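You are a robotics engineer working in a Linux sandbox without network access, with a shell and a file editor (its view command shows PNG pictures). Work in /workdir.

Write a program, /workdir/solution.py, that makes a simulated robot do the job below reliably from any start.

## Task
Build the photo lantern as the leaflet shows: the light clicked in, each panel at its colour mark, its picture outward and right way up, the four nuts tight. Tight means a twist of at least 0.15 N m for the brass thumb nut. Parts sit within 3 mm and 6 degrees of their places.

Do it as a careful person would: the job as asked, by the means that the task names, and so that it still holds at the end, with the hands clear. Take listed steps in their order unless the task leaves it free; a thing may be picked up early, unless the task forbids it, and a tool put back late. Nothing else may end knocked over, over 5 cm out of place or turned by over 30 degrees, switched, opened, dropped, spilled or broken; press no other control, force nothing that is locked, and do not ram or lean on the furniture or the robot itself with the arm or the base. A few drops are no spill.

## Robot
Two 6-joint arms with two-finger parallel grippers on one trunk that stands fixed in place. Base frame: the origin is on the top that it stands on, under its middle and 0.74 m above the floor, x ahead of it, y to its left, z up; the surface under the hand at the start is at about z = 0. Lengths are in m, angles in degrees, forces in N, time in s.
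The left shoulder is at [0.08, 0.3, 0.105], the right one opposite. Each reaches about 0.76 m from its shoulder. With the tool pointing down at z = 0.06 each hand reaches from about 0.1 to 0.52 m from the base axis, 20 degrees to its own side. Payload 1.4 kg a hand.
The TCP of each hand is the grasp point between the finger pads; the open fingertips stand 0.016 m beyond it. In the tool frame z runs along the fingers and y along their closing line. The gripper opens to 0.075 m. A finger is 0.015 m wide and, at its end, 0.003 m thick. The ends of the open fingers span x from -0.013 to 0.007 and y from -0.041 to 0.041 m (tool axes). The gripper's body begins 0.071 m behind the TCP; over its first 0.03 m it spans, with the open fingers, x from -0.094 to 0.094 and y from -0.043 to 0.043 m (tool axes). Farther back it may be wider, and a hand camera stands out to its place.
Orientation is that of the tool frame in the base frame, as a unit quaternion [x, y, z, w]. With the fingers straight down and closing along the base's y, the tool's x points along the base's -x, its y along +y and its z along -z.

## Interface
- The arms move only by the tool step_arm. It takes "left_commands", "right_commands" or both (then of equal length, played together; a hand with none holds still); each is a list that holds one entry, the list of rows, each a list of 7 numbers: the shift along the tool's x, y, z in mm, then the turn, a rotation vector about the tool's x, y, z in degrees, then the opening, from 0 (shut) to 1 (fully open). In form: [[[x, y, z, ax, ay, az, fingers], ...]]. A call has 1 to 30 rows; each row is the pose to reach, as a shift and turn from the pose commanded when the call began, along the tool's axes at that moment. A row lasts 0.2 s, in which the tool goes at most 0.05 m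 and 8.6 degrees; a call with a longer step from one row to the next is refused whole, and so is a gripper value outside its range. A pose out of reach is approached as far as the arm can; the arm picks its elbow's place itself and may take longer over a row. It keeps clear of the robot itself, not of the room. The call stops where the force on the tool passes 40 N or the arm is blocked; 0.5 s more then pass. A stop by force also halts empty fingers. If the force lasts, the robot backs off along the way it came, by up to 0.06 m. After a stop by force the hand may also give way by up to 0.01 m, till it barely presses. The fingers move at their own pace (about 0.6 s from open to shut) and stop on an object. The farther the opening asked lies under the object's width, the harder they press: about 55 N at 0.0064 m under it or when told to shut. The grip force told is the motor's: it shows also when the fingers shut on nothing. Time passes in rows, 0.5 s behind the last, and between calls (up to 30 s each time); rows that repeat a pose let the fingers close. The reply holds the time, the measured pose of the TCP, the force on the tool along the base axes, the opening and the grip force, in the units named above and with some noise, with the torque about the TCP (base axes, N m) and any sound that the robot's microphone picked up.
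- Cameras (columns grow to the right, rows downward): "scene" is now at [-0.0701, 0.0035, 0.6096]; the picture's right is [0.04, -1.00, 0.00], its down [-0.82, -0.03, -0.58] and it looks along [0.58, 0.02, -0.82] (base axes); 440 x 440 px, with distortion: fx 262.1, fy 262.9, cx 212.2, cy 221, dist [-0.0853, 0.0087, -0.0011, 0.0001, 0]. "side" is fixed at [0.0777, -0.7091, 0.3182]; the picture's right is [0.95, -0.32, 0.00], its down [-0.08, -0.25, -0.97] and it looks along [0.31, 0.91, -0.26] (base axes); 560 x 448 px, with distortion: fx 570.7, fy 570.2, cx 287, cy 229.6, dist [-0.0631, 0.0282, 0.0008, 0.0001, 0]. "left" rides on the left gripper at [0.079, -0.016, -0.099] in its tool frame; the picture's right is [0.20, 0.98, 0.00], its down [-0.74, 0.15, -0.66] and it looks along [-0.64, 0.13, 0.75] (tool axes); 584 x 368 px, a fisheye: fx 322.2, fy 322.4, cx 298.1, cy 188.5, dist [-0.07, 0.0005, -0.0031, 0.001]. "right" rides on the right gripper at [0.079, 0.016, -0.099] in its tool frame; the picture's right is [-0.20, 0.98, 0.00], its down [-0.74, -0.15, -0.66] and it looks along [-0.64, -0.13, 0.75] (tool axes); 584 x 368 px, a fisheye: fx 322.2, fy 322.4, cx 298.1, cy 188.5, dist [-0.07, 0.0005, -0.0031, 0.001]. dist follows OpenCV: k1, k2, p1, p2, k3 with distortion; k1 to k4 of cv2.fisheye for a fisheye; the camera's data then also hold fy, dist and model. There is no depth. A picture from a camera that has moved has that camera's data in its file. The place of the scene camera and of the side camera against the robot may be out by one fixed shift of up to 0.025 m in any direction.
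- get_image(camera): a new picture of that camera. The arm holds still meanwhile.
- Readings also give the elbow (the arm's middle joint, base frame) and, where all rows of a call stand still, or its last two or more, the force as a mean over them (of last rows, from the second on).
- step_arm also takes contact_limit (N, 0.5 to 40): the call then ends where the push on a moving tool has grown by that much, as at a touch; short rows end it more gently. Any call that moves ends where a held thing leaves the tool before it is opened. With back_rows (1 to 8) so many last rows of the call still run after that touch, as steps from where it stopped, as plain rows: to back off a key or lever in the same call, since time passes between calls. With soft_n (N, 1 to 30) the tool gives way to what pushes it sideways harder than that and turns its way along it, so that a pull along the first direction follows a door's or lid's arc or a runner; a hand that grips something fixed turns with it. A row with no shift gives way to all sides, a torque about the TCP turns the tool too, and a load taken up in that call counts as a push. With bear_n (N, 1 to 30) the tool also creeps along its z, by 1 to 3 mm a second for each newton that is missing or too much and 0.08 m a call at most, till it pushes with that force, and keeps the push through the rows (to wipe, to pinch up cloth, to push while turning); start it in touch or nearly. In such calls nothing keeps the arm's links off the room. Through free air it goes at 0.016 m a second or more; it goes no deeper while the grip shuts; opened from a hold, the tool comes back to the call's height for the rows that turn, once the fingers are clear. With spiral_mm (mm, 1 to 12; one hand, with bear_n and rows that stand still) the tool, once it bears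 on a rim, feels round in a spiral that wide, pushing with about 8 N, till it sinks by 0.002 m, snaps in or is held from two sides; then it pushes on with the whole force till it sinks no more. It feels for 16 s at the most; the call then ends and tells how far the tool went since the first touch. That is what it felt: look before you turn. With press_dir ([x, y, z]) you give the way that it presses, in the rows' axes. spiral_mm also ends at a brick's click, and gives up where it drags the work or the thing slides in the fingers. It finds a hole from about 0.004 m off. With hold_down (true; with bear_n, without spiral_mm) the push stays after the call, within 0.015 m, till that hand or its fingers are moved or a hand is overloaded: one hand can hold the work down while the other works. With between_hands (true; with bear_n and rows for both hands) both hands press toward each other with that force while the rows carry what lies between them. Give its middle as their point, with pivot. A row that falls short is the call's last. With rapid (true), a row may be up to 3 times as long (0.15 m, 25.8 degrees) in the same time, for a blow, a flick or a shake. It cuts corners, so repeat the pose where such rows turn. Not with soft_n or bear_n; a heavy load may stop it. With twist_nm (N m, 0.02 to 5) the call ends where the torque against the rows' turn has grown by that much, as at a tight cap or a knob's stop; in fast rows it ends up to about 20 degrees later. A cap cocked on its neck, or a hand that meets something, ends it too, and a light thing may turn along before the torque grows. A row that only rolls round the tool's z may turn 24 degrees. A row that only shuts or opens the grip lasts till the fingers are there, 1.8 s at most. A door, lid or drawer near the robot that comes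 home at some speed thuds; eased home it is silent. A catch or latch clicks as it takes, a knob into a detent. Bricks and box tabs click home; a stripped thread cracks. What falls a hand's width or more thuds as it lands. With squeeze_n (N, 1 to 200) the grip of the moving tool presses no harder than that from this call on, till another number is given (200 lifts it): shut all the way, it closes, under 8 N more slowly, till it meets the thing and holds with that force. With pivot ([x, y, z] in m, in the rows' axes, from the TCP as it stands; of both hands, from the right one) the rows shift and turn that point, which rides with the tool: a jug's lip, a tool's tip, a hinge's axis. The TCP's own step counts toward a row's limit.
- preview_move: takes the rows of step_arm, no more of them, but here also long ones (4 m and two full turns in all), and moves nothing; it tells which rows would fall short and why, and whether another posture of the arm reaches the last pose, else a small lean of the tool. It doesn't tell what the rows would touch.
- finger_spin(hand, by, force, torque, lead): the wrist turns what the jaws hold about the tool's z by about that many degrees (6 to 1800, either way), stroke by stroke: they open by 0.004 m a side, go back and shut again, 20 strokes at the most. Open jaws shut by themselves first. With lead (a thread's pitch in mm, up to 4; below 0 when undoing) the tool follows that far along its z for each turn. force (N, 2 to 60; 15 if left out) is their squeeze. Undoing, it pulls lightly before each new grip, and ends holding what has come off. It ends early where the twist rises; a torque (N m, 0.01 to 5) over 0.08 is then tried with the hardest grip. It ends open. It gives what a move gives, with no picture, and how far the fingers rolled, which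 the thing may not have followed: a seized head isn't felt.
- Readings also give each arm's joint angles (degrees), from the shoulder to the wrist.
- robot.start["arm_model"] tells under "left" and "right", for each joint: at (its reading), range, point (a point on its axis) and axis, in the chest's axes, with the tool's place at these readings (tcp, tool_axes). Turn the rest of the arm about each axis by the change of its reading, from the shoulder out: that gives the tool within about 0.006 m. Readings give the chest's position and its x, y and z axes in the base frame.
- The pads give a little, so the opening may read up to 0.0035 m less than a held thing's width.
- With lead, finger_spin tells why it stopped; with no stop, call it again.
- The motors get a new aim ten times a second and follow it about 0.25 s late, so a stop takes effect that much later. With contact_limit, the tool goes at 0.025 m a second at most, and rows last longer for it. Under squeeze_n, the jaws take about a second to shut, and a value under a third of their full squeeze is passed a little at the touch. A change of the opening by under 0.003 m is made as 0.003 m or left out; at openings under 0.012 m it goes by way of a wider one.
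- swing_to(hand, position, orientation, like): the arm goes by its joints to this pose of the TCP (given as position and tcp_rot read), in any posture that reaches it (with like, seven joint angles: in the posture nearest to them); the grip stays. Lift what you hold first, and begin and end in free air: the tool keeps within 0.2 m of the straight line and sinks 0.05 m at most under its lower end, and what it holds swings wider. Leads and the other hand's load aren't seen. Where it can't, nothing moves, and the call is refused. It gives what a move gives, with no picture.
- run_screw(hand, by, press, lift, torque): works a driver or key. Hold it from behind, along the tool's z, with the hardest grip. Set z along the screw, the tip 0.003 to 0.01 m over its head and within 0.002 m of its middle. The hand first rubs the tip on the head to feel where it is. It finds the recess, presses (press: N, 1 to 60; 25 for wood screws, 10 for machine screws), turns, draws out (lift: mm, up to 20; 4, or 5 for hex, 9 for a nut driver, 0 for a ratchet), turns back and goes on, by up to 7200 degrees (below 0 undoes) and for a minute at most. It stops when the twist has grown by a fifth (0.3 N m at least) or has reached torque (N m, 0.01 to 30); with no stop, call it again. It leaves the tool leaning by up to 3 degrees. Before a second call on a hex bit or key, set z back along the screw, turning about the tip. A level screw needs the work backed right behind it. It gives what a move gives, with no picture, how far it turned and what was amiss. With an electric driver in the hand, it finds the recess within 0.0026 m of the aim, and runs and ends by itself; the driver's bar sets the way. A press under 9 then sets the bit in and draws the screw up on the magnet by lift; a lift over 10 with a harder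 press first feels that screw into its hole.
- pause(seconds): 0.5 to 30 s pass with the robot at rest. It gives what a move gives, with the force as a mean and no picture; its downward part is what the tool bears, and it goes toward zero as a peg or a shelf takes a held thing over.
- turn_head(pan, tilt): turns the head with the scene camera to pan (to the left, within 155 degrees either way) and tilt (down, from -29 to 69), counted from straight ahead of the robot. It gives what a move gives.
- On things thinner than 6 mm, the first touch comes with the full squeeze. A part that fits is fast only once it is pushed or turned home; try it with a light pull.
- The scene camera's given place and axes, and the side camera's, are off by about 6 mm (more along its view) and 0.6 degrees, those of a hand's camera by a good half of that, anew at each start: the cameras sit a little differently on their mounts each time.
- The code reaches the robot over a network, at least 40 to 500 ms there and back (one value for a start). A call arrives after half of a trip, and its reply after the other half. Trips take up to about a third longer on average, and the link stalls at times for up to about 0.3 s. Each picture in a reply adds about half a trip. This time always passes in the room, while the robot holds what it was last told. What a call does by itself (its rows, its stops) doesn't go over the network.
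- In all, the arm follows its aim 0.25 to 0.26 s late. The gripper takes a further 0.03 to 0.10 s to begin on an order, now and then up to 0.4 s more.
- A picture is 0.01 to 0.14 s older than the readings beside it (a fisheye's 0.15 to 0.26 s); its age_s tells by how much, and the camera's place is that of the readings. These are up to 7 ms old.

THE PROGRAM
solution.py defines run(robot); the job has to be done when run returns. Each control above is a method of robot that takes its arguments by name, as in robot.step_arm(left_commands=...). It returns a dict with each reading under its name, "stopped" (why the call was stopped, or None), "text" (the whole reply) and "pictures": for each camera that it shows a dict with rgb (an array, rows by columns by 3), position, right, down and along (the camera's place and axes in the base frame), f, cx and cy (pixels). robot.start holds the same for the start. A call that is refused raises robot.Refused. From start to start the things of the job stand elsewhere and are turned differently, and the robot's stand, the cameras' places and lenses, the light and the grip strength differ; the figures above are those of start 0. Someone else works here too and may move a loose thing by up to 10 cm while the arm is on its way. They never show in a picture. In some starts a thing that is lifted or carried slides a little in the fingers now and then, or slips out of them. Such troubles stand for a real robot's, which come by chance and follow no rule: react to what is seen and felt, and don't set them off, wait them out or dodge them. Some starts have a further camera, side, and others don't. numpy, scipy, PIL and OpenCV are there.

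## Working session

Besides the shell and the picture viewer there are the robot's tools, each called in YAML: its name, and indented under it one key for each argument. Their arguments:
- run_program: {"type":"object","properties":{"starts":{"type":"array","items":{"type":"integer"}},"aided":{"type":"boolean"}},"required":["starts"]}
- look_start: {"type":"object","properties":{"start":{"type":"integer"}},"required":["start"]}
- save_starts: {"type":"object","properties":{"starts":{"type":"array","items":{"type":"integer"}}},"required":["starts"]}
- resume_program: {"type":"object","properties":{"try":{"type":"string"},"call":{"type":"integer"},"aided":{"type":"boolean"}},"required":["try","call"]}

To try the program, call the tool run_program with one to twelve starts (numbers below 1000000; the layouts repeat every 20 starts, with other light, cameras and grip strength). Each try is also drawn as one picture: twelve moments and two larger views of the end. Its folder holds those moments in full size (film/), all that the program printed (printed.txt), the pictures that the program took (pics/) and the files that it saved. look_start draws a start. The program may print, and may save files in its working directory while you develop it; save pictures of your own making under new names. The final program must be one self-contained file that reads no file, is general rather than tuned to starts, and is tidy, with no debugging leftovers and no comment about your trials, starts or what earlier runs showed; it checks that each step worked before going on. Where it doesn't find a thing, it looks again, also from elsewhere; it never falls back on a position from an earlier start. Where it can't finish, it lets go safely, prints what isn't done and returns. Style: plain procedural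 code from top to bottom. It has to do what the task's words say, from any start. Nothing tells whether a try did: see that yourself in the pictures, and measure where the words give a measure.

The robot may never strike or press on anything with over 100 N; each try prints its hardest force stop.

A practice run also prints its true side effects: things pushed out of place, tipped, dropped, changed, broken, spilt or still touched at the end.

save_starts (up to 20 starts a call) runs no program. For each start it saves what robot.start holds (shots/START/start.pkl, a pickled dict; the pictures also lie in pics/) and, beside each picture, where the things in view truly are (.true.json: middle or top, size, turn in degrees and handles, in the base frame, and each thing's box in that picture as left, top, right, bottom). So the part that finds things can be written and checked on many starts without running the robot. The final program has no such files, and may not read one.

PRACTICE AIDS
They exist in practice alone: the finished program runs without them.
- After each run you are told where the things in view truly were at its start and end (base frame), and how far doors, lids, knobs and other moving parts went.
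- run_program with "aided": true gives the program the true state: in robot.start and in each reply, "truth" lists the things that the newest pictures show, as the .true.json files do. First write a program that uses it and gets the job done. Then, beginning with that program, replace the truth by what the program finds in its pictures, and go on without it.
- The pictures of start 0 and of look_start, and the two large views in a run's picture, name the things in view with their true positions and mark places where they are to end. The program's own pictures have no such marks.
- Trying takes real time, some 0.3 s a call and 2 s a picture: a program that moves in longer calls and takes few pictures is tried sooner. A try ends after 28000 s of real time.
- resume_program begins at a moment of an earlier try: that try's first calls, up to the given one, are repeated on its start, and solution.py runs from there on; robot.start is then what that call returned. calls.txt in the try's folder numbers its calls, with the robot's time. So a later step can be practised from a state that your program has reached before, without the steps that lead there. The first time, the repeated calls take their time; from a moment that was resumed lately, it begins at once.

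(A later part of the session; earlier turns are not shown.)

View /workdir/view/r252.png

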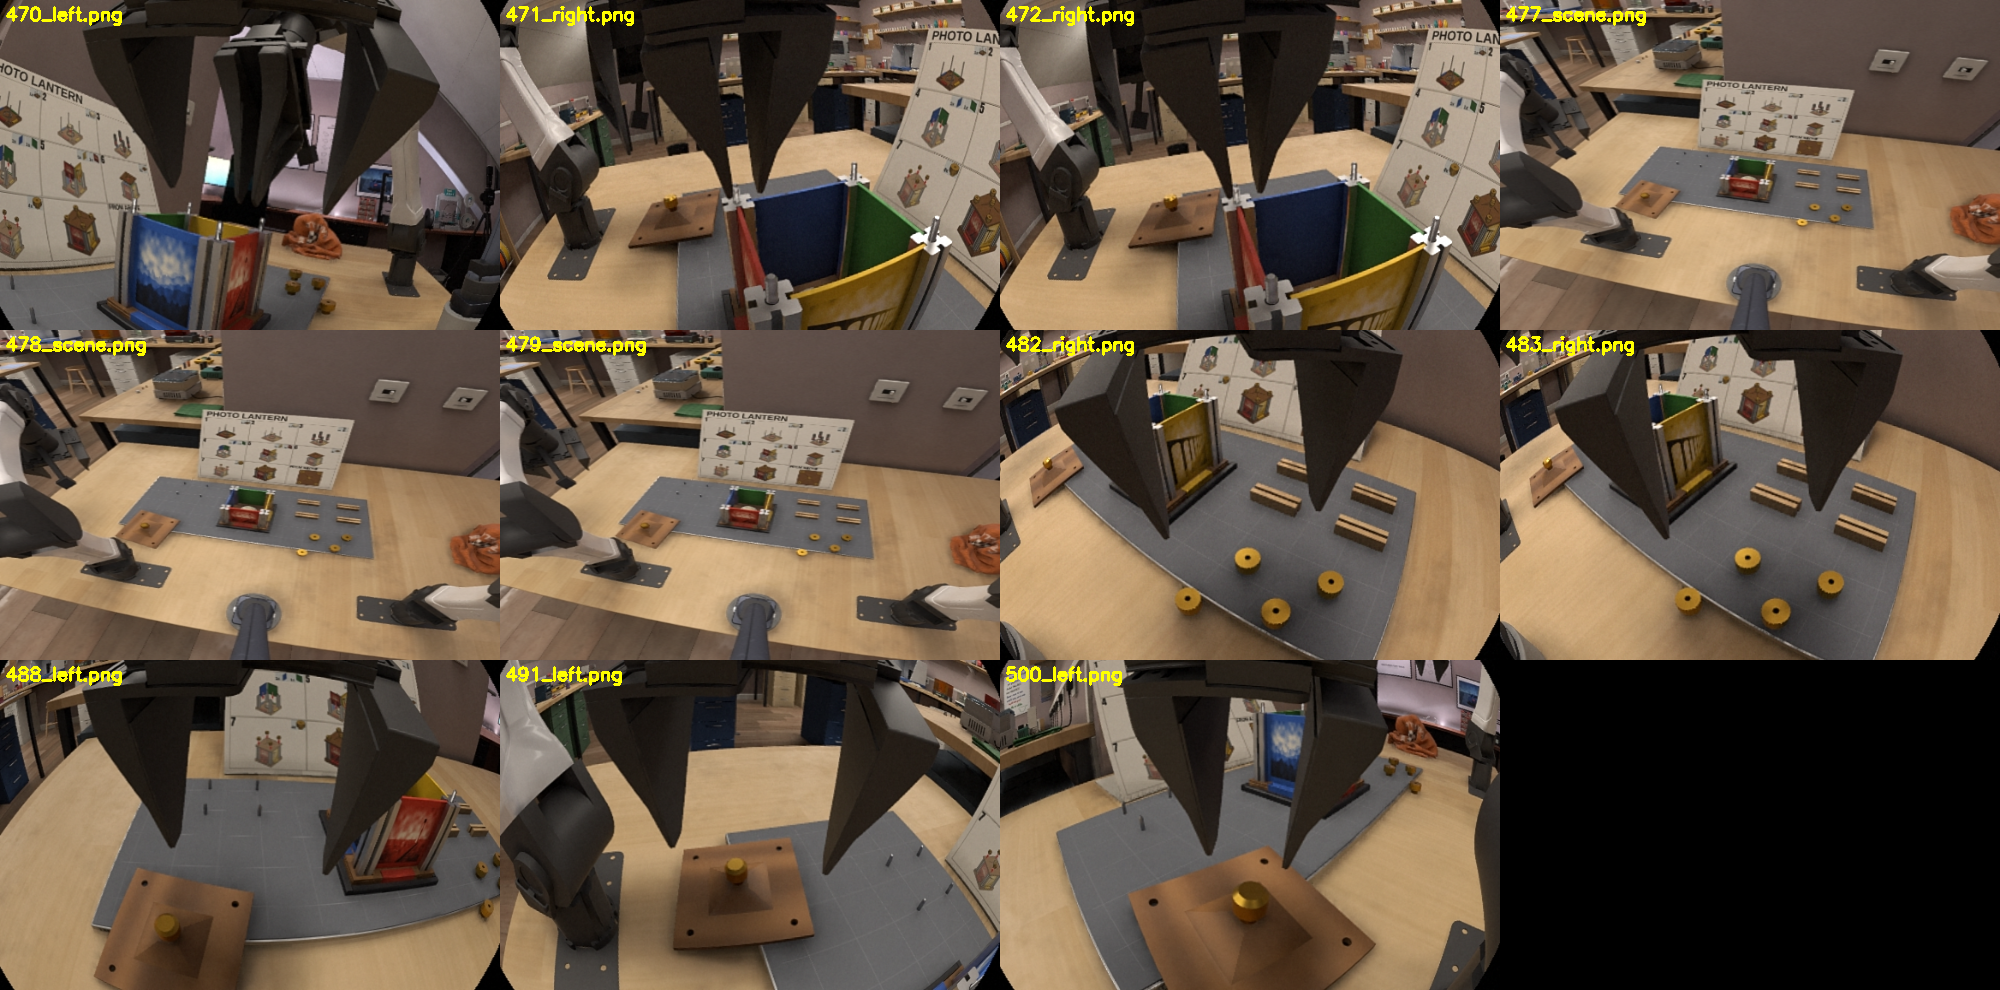

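View /workdir/view/r256.png

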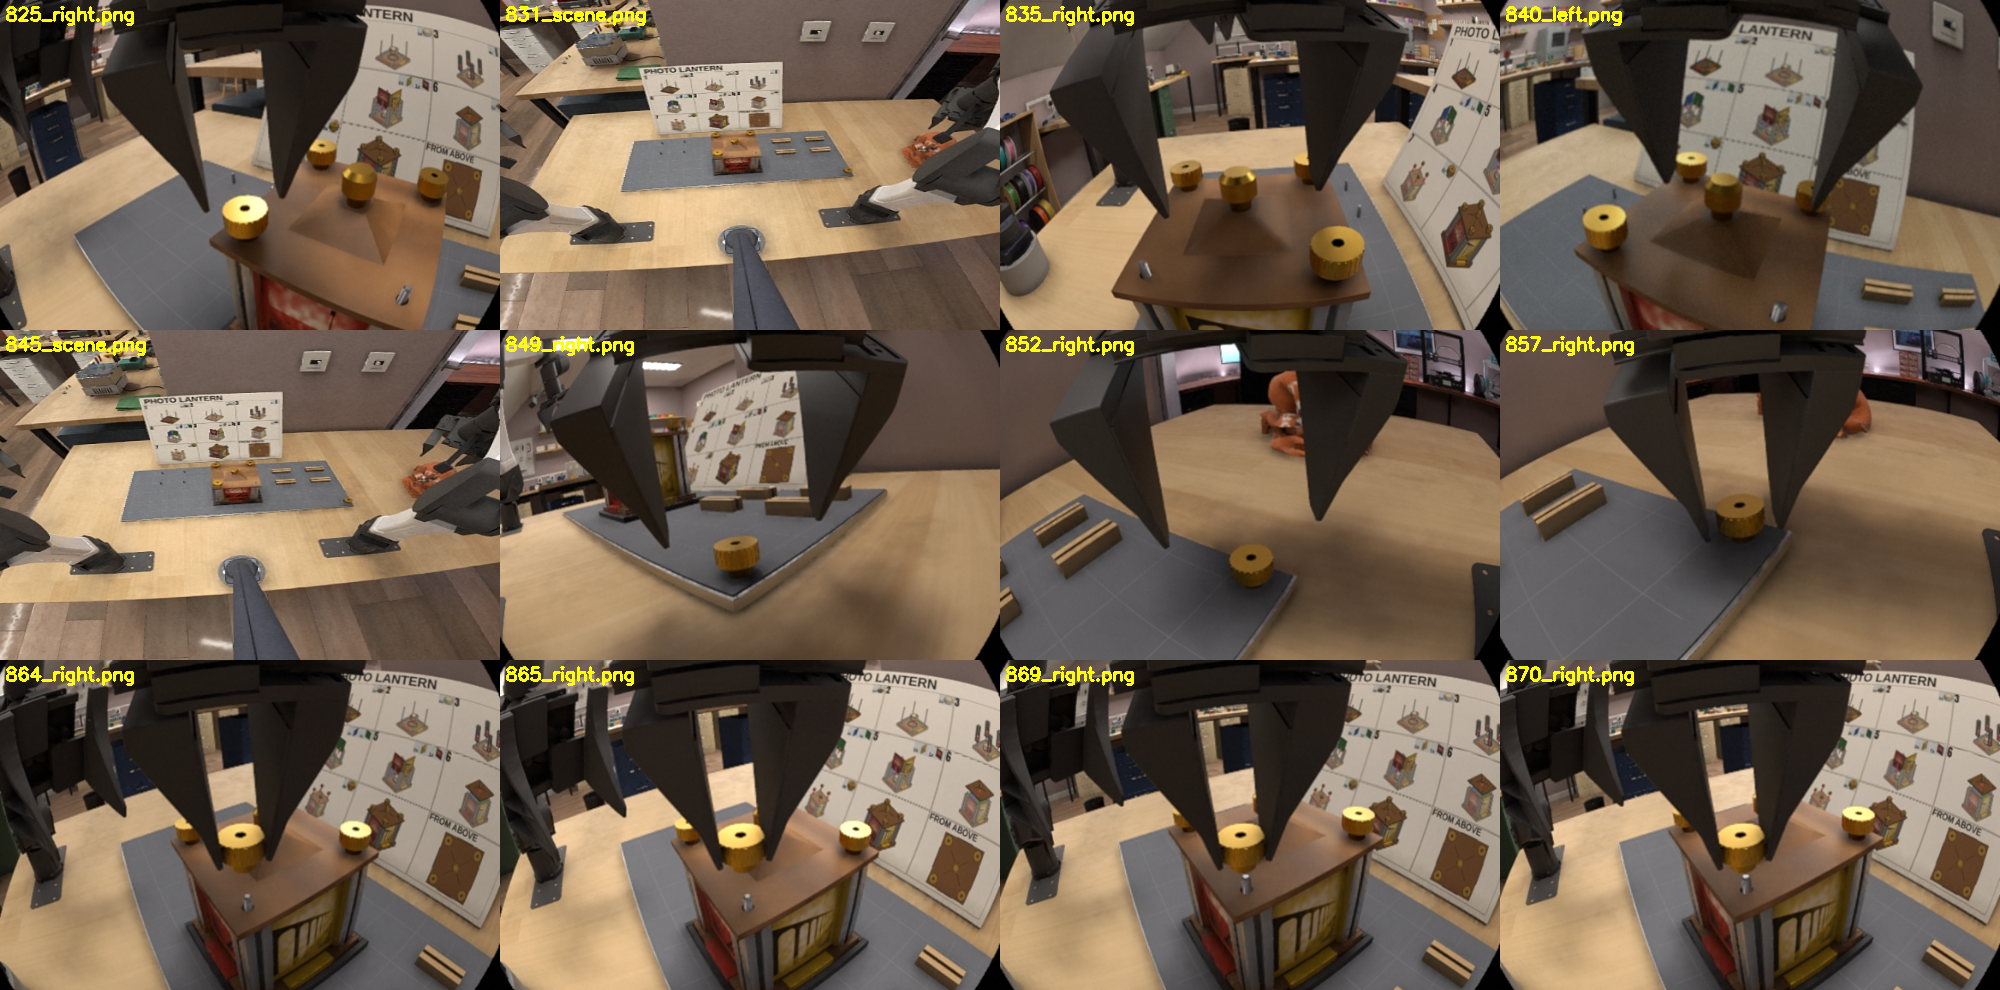

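View /workdir/view/r261.png

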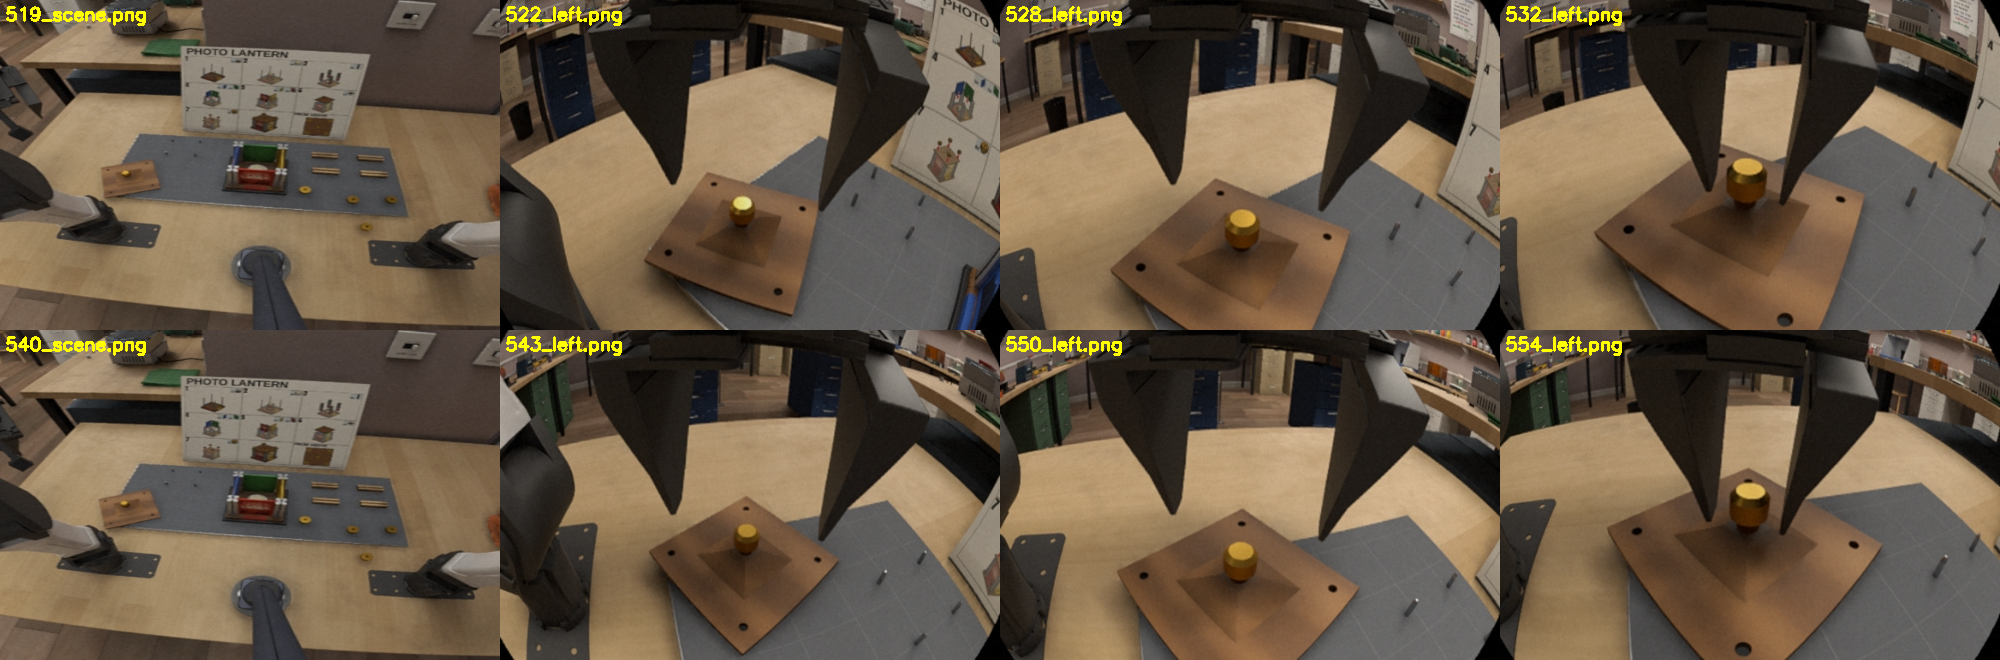

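View /workdir/view/r262.png

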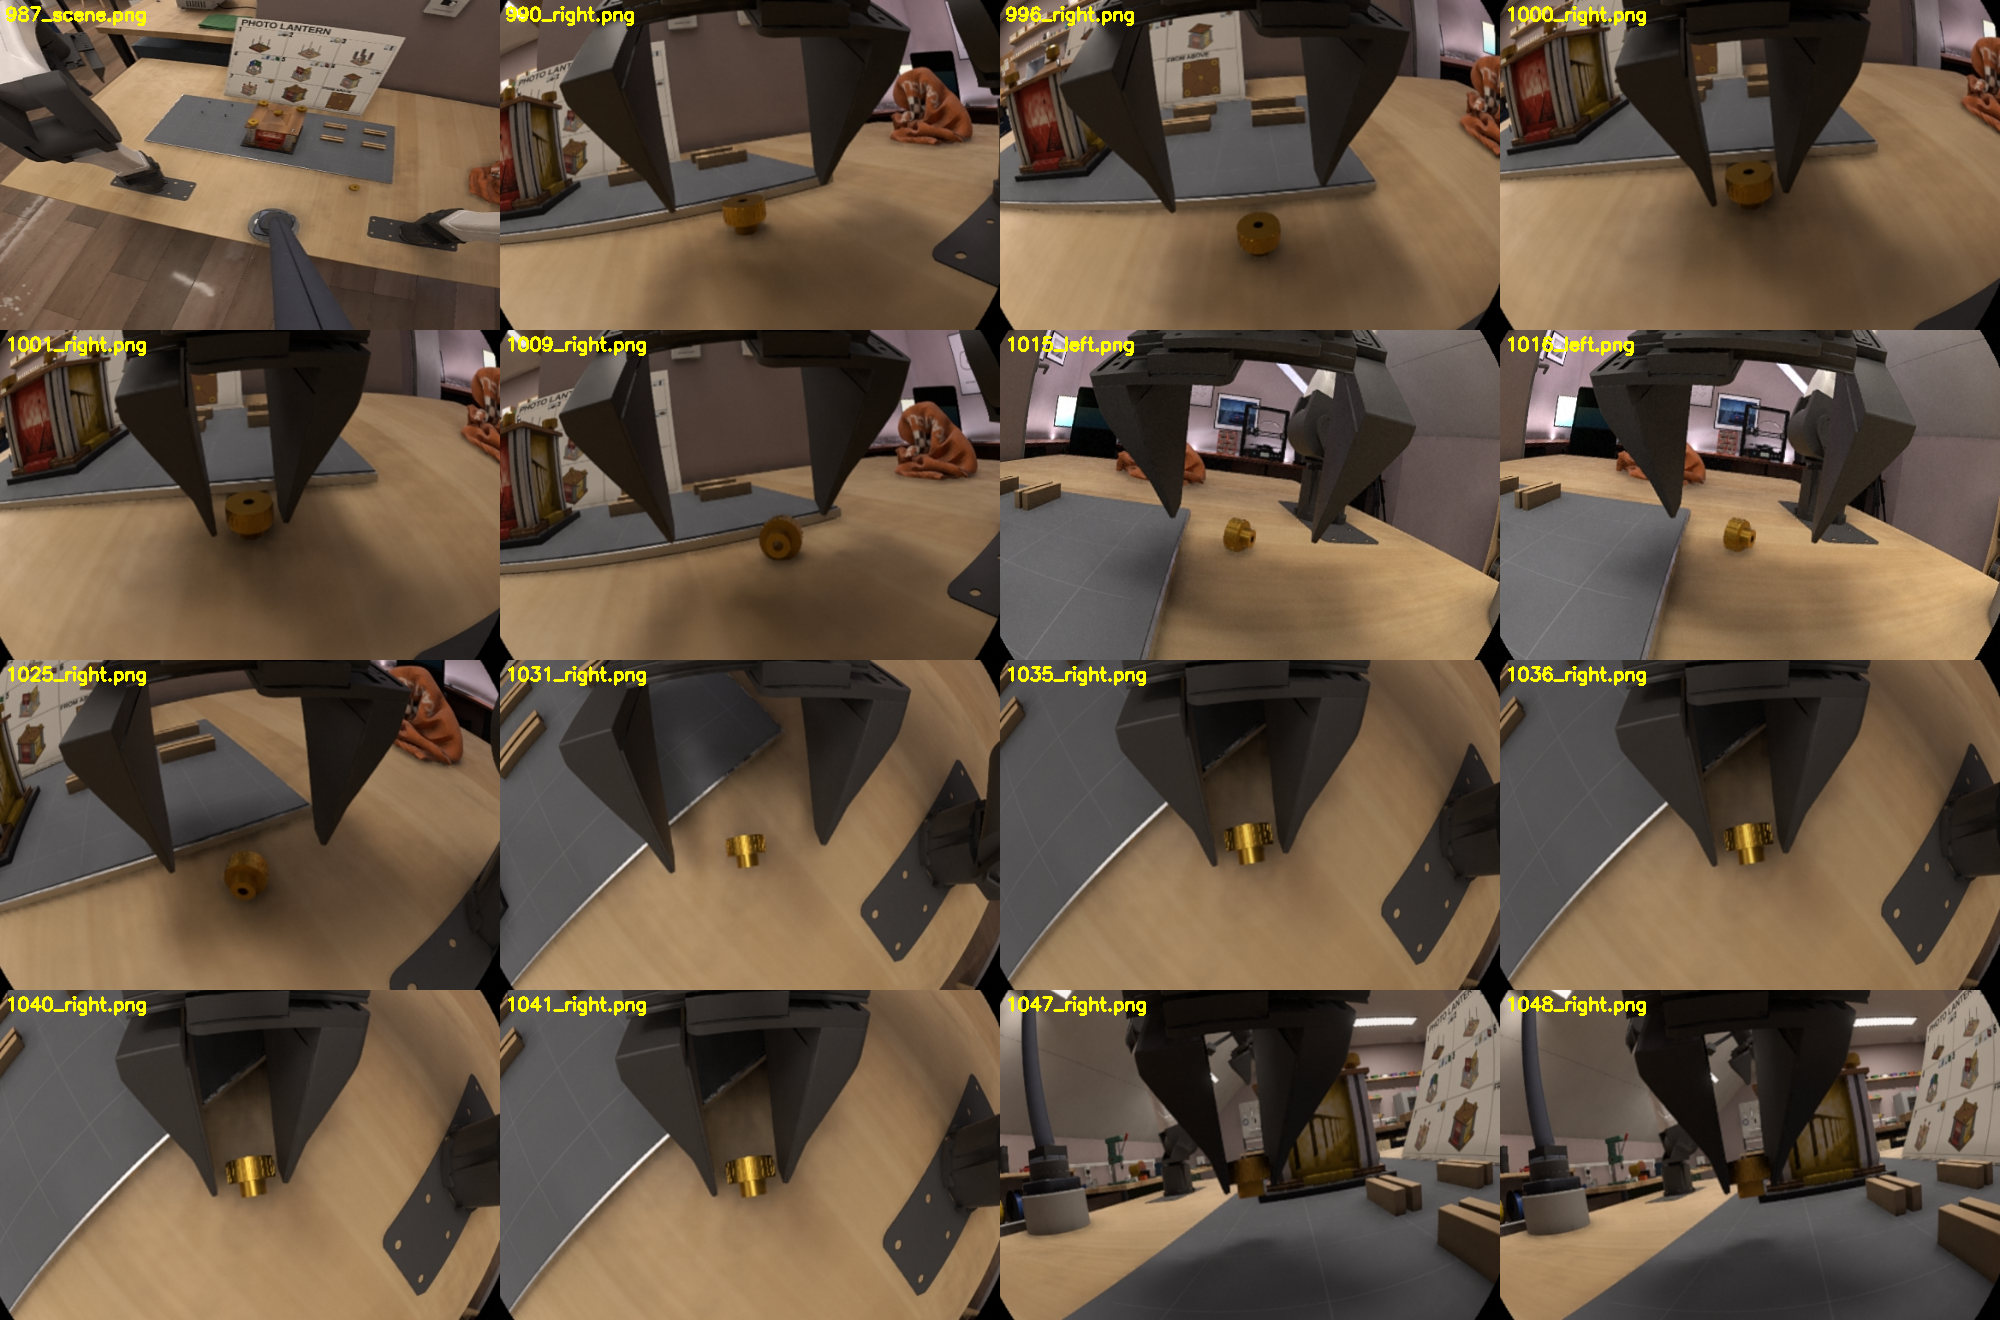

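View /workdir/view/r263.png

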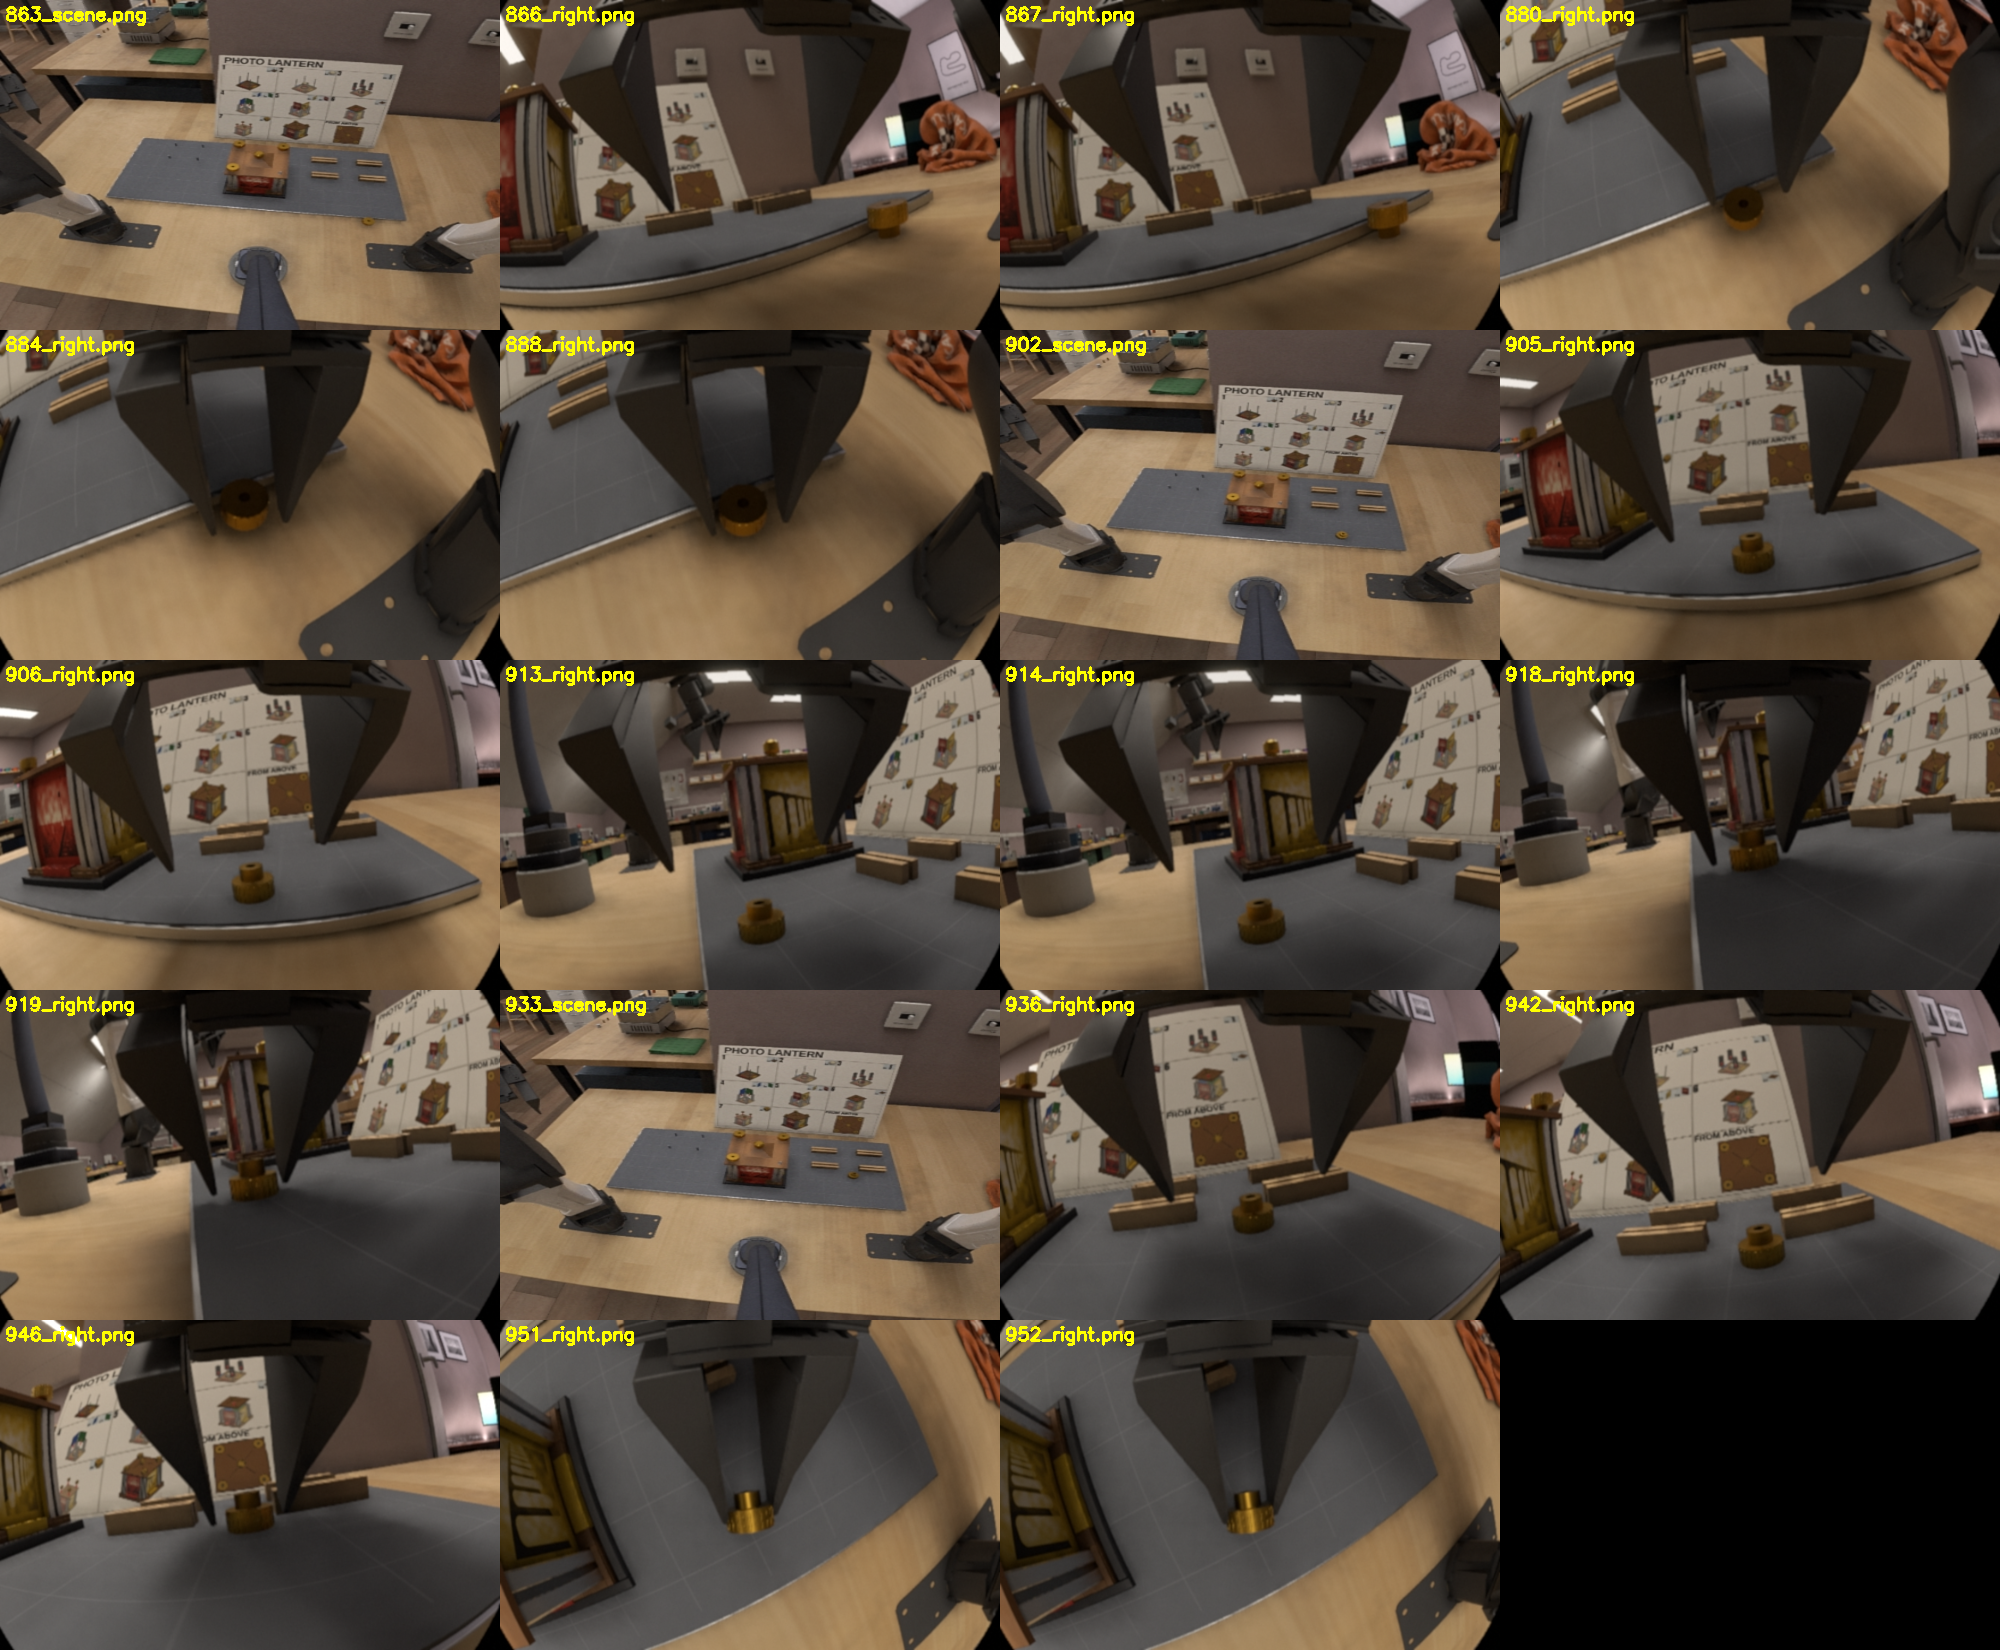

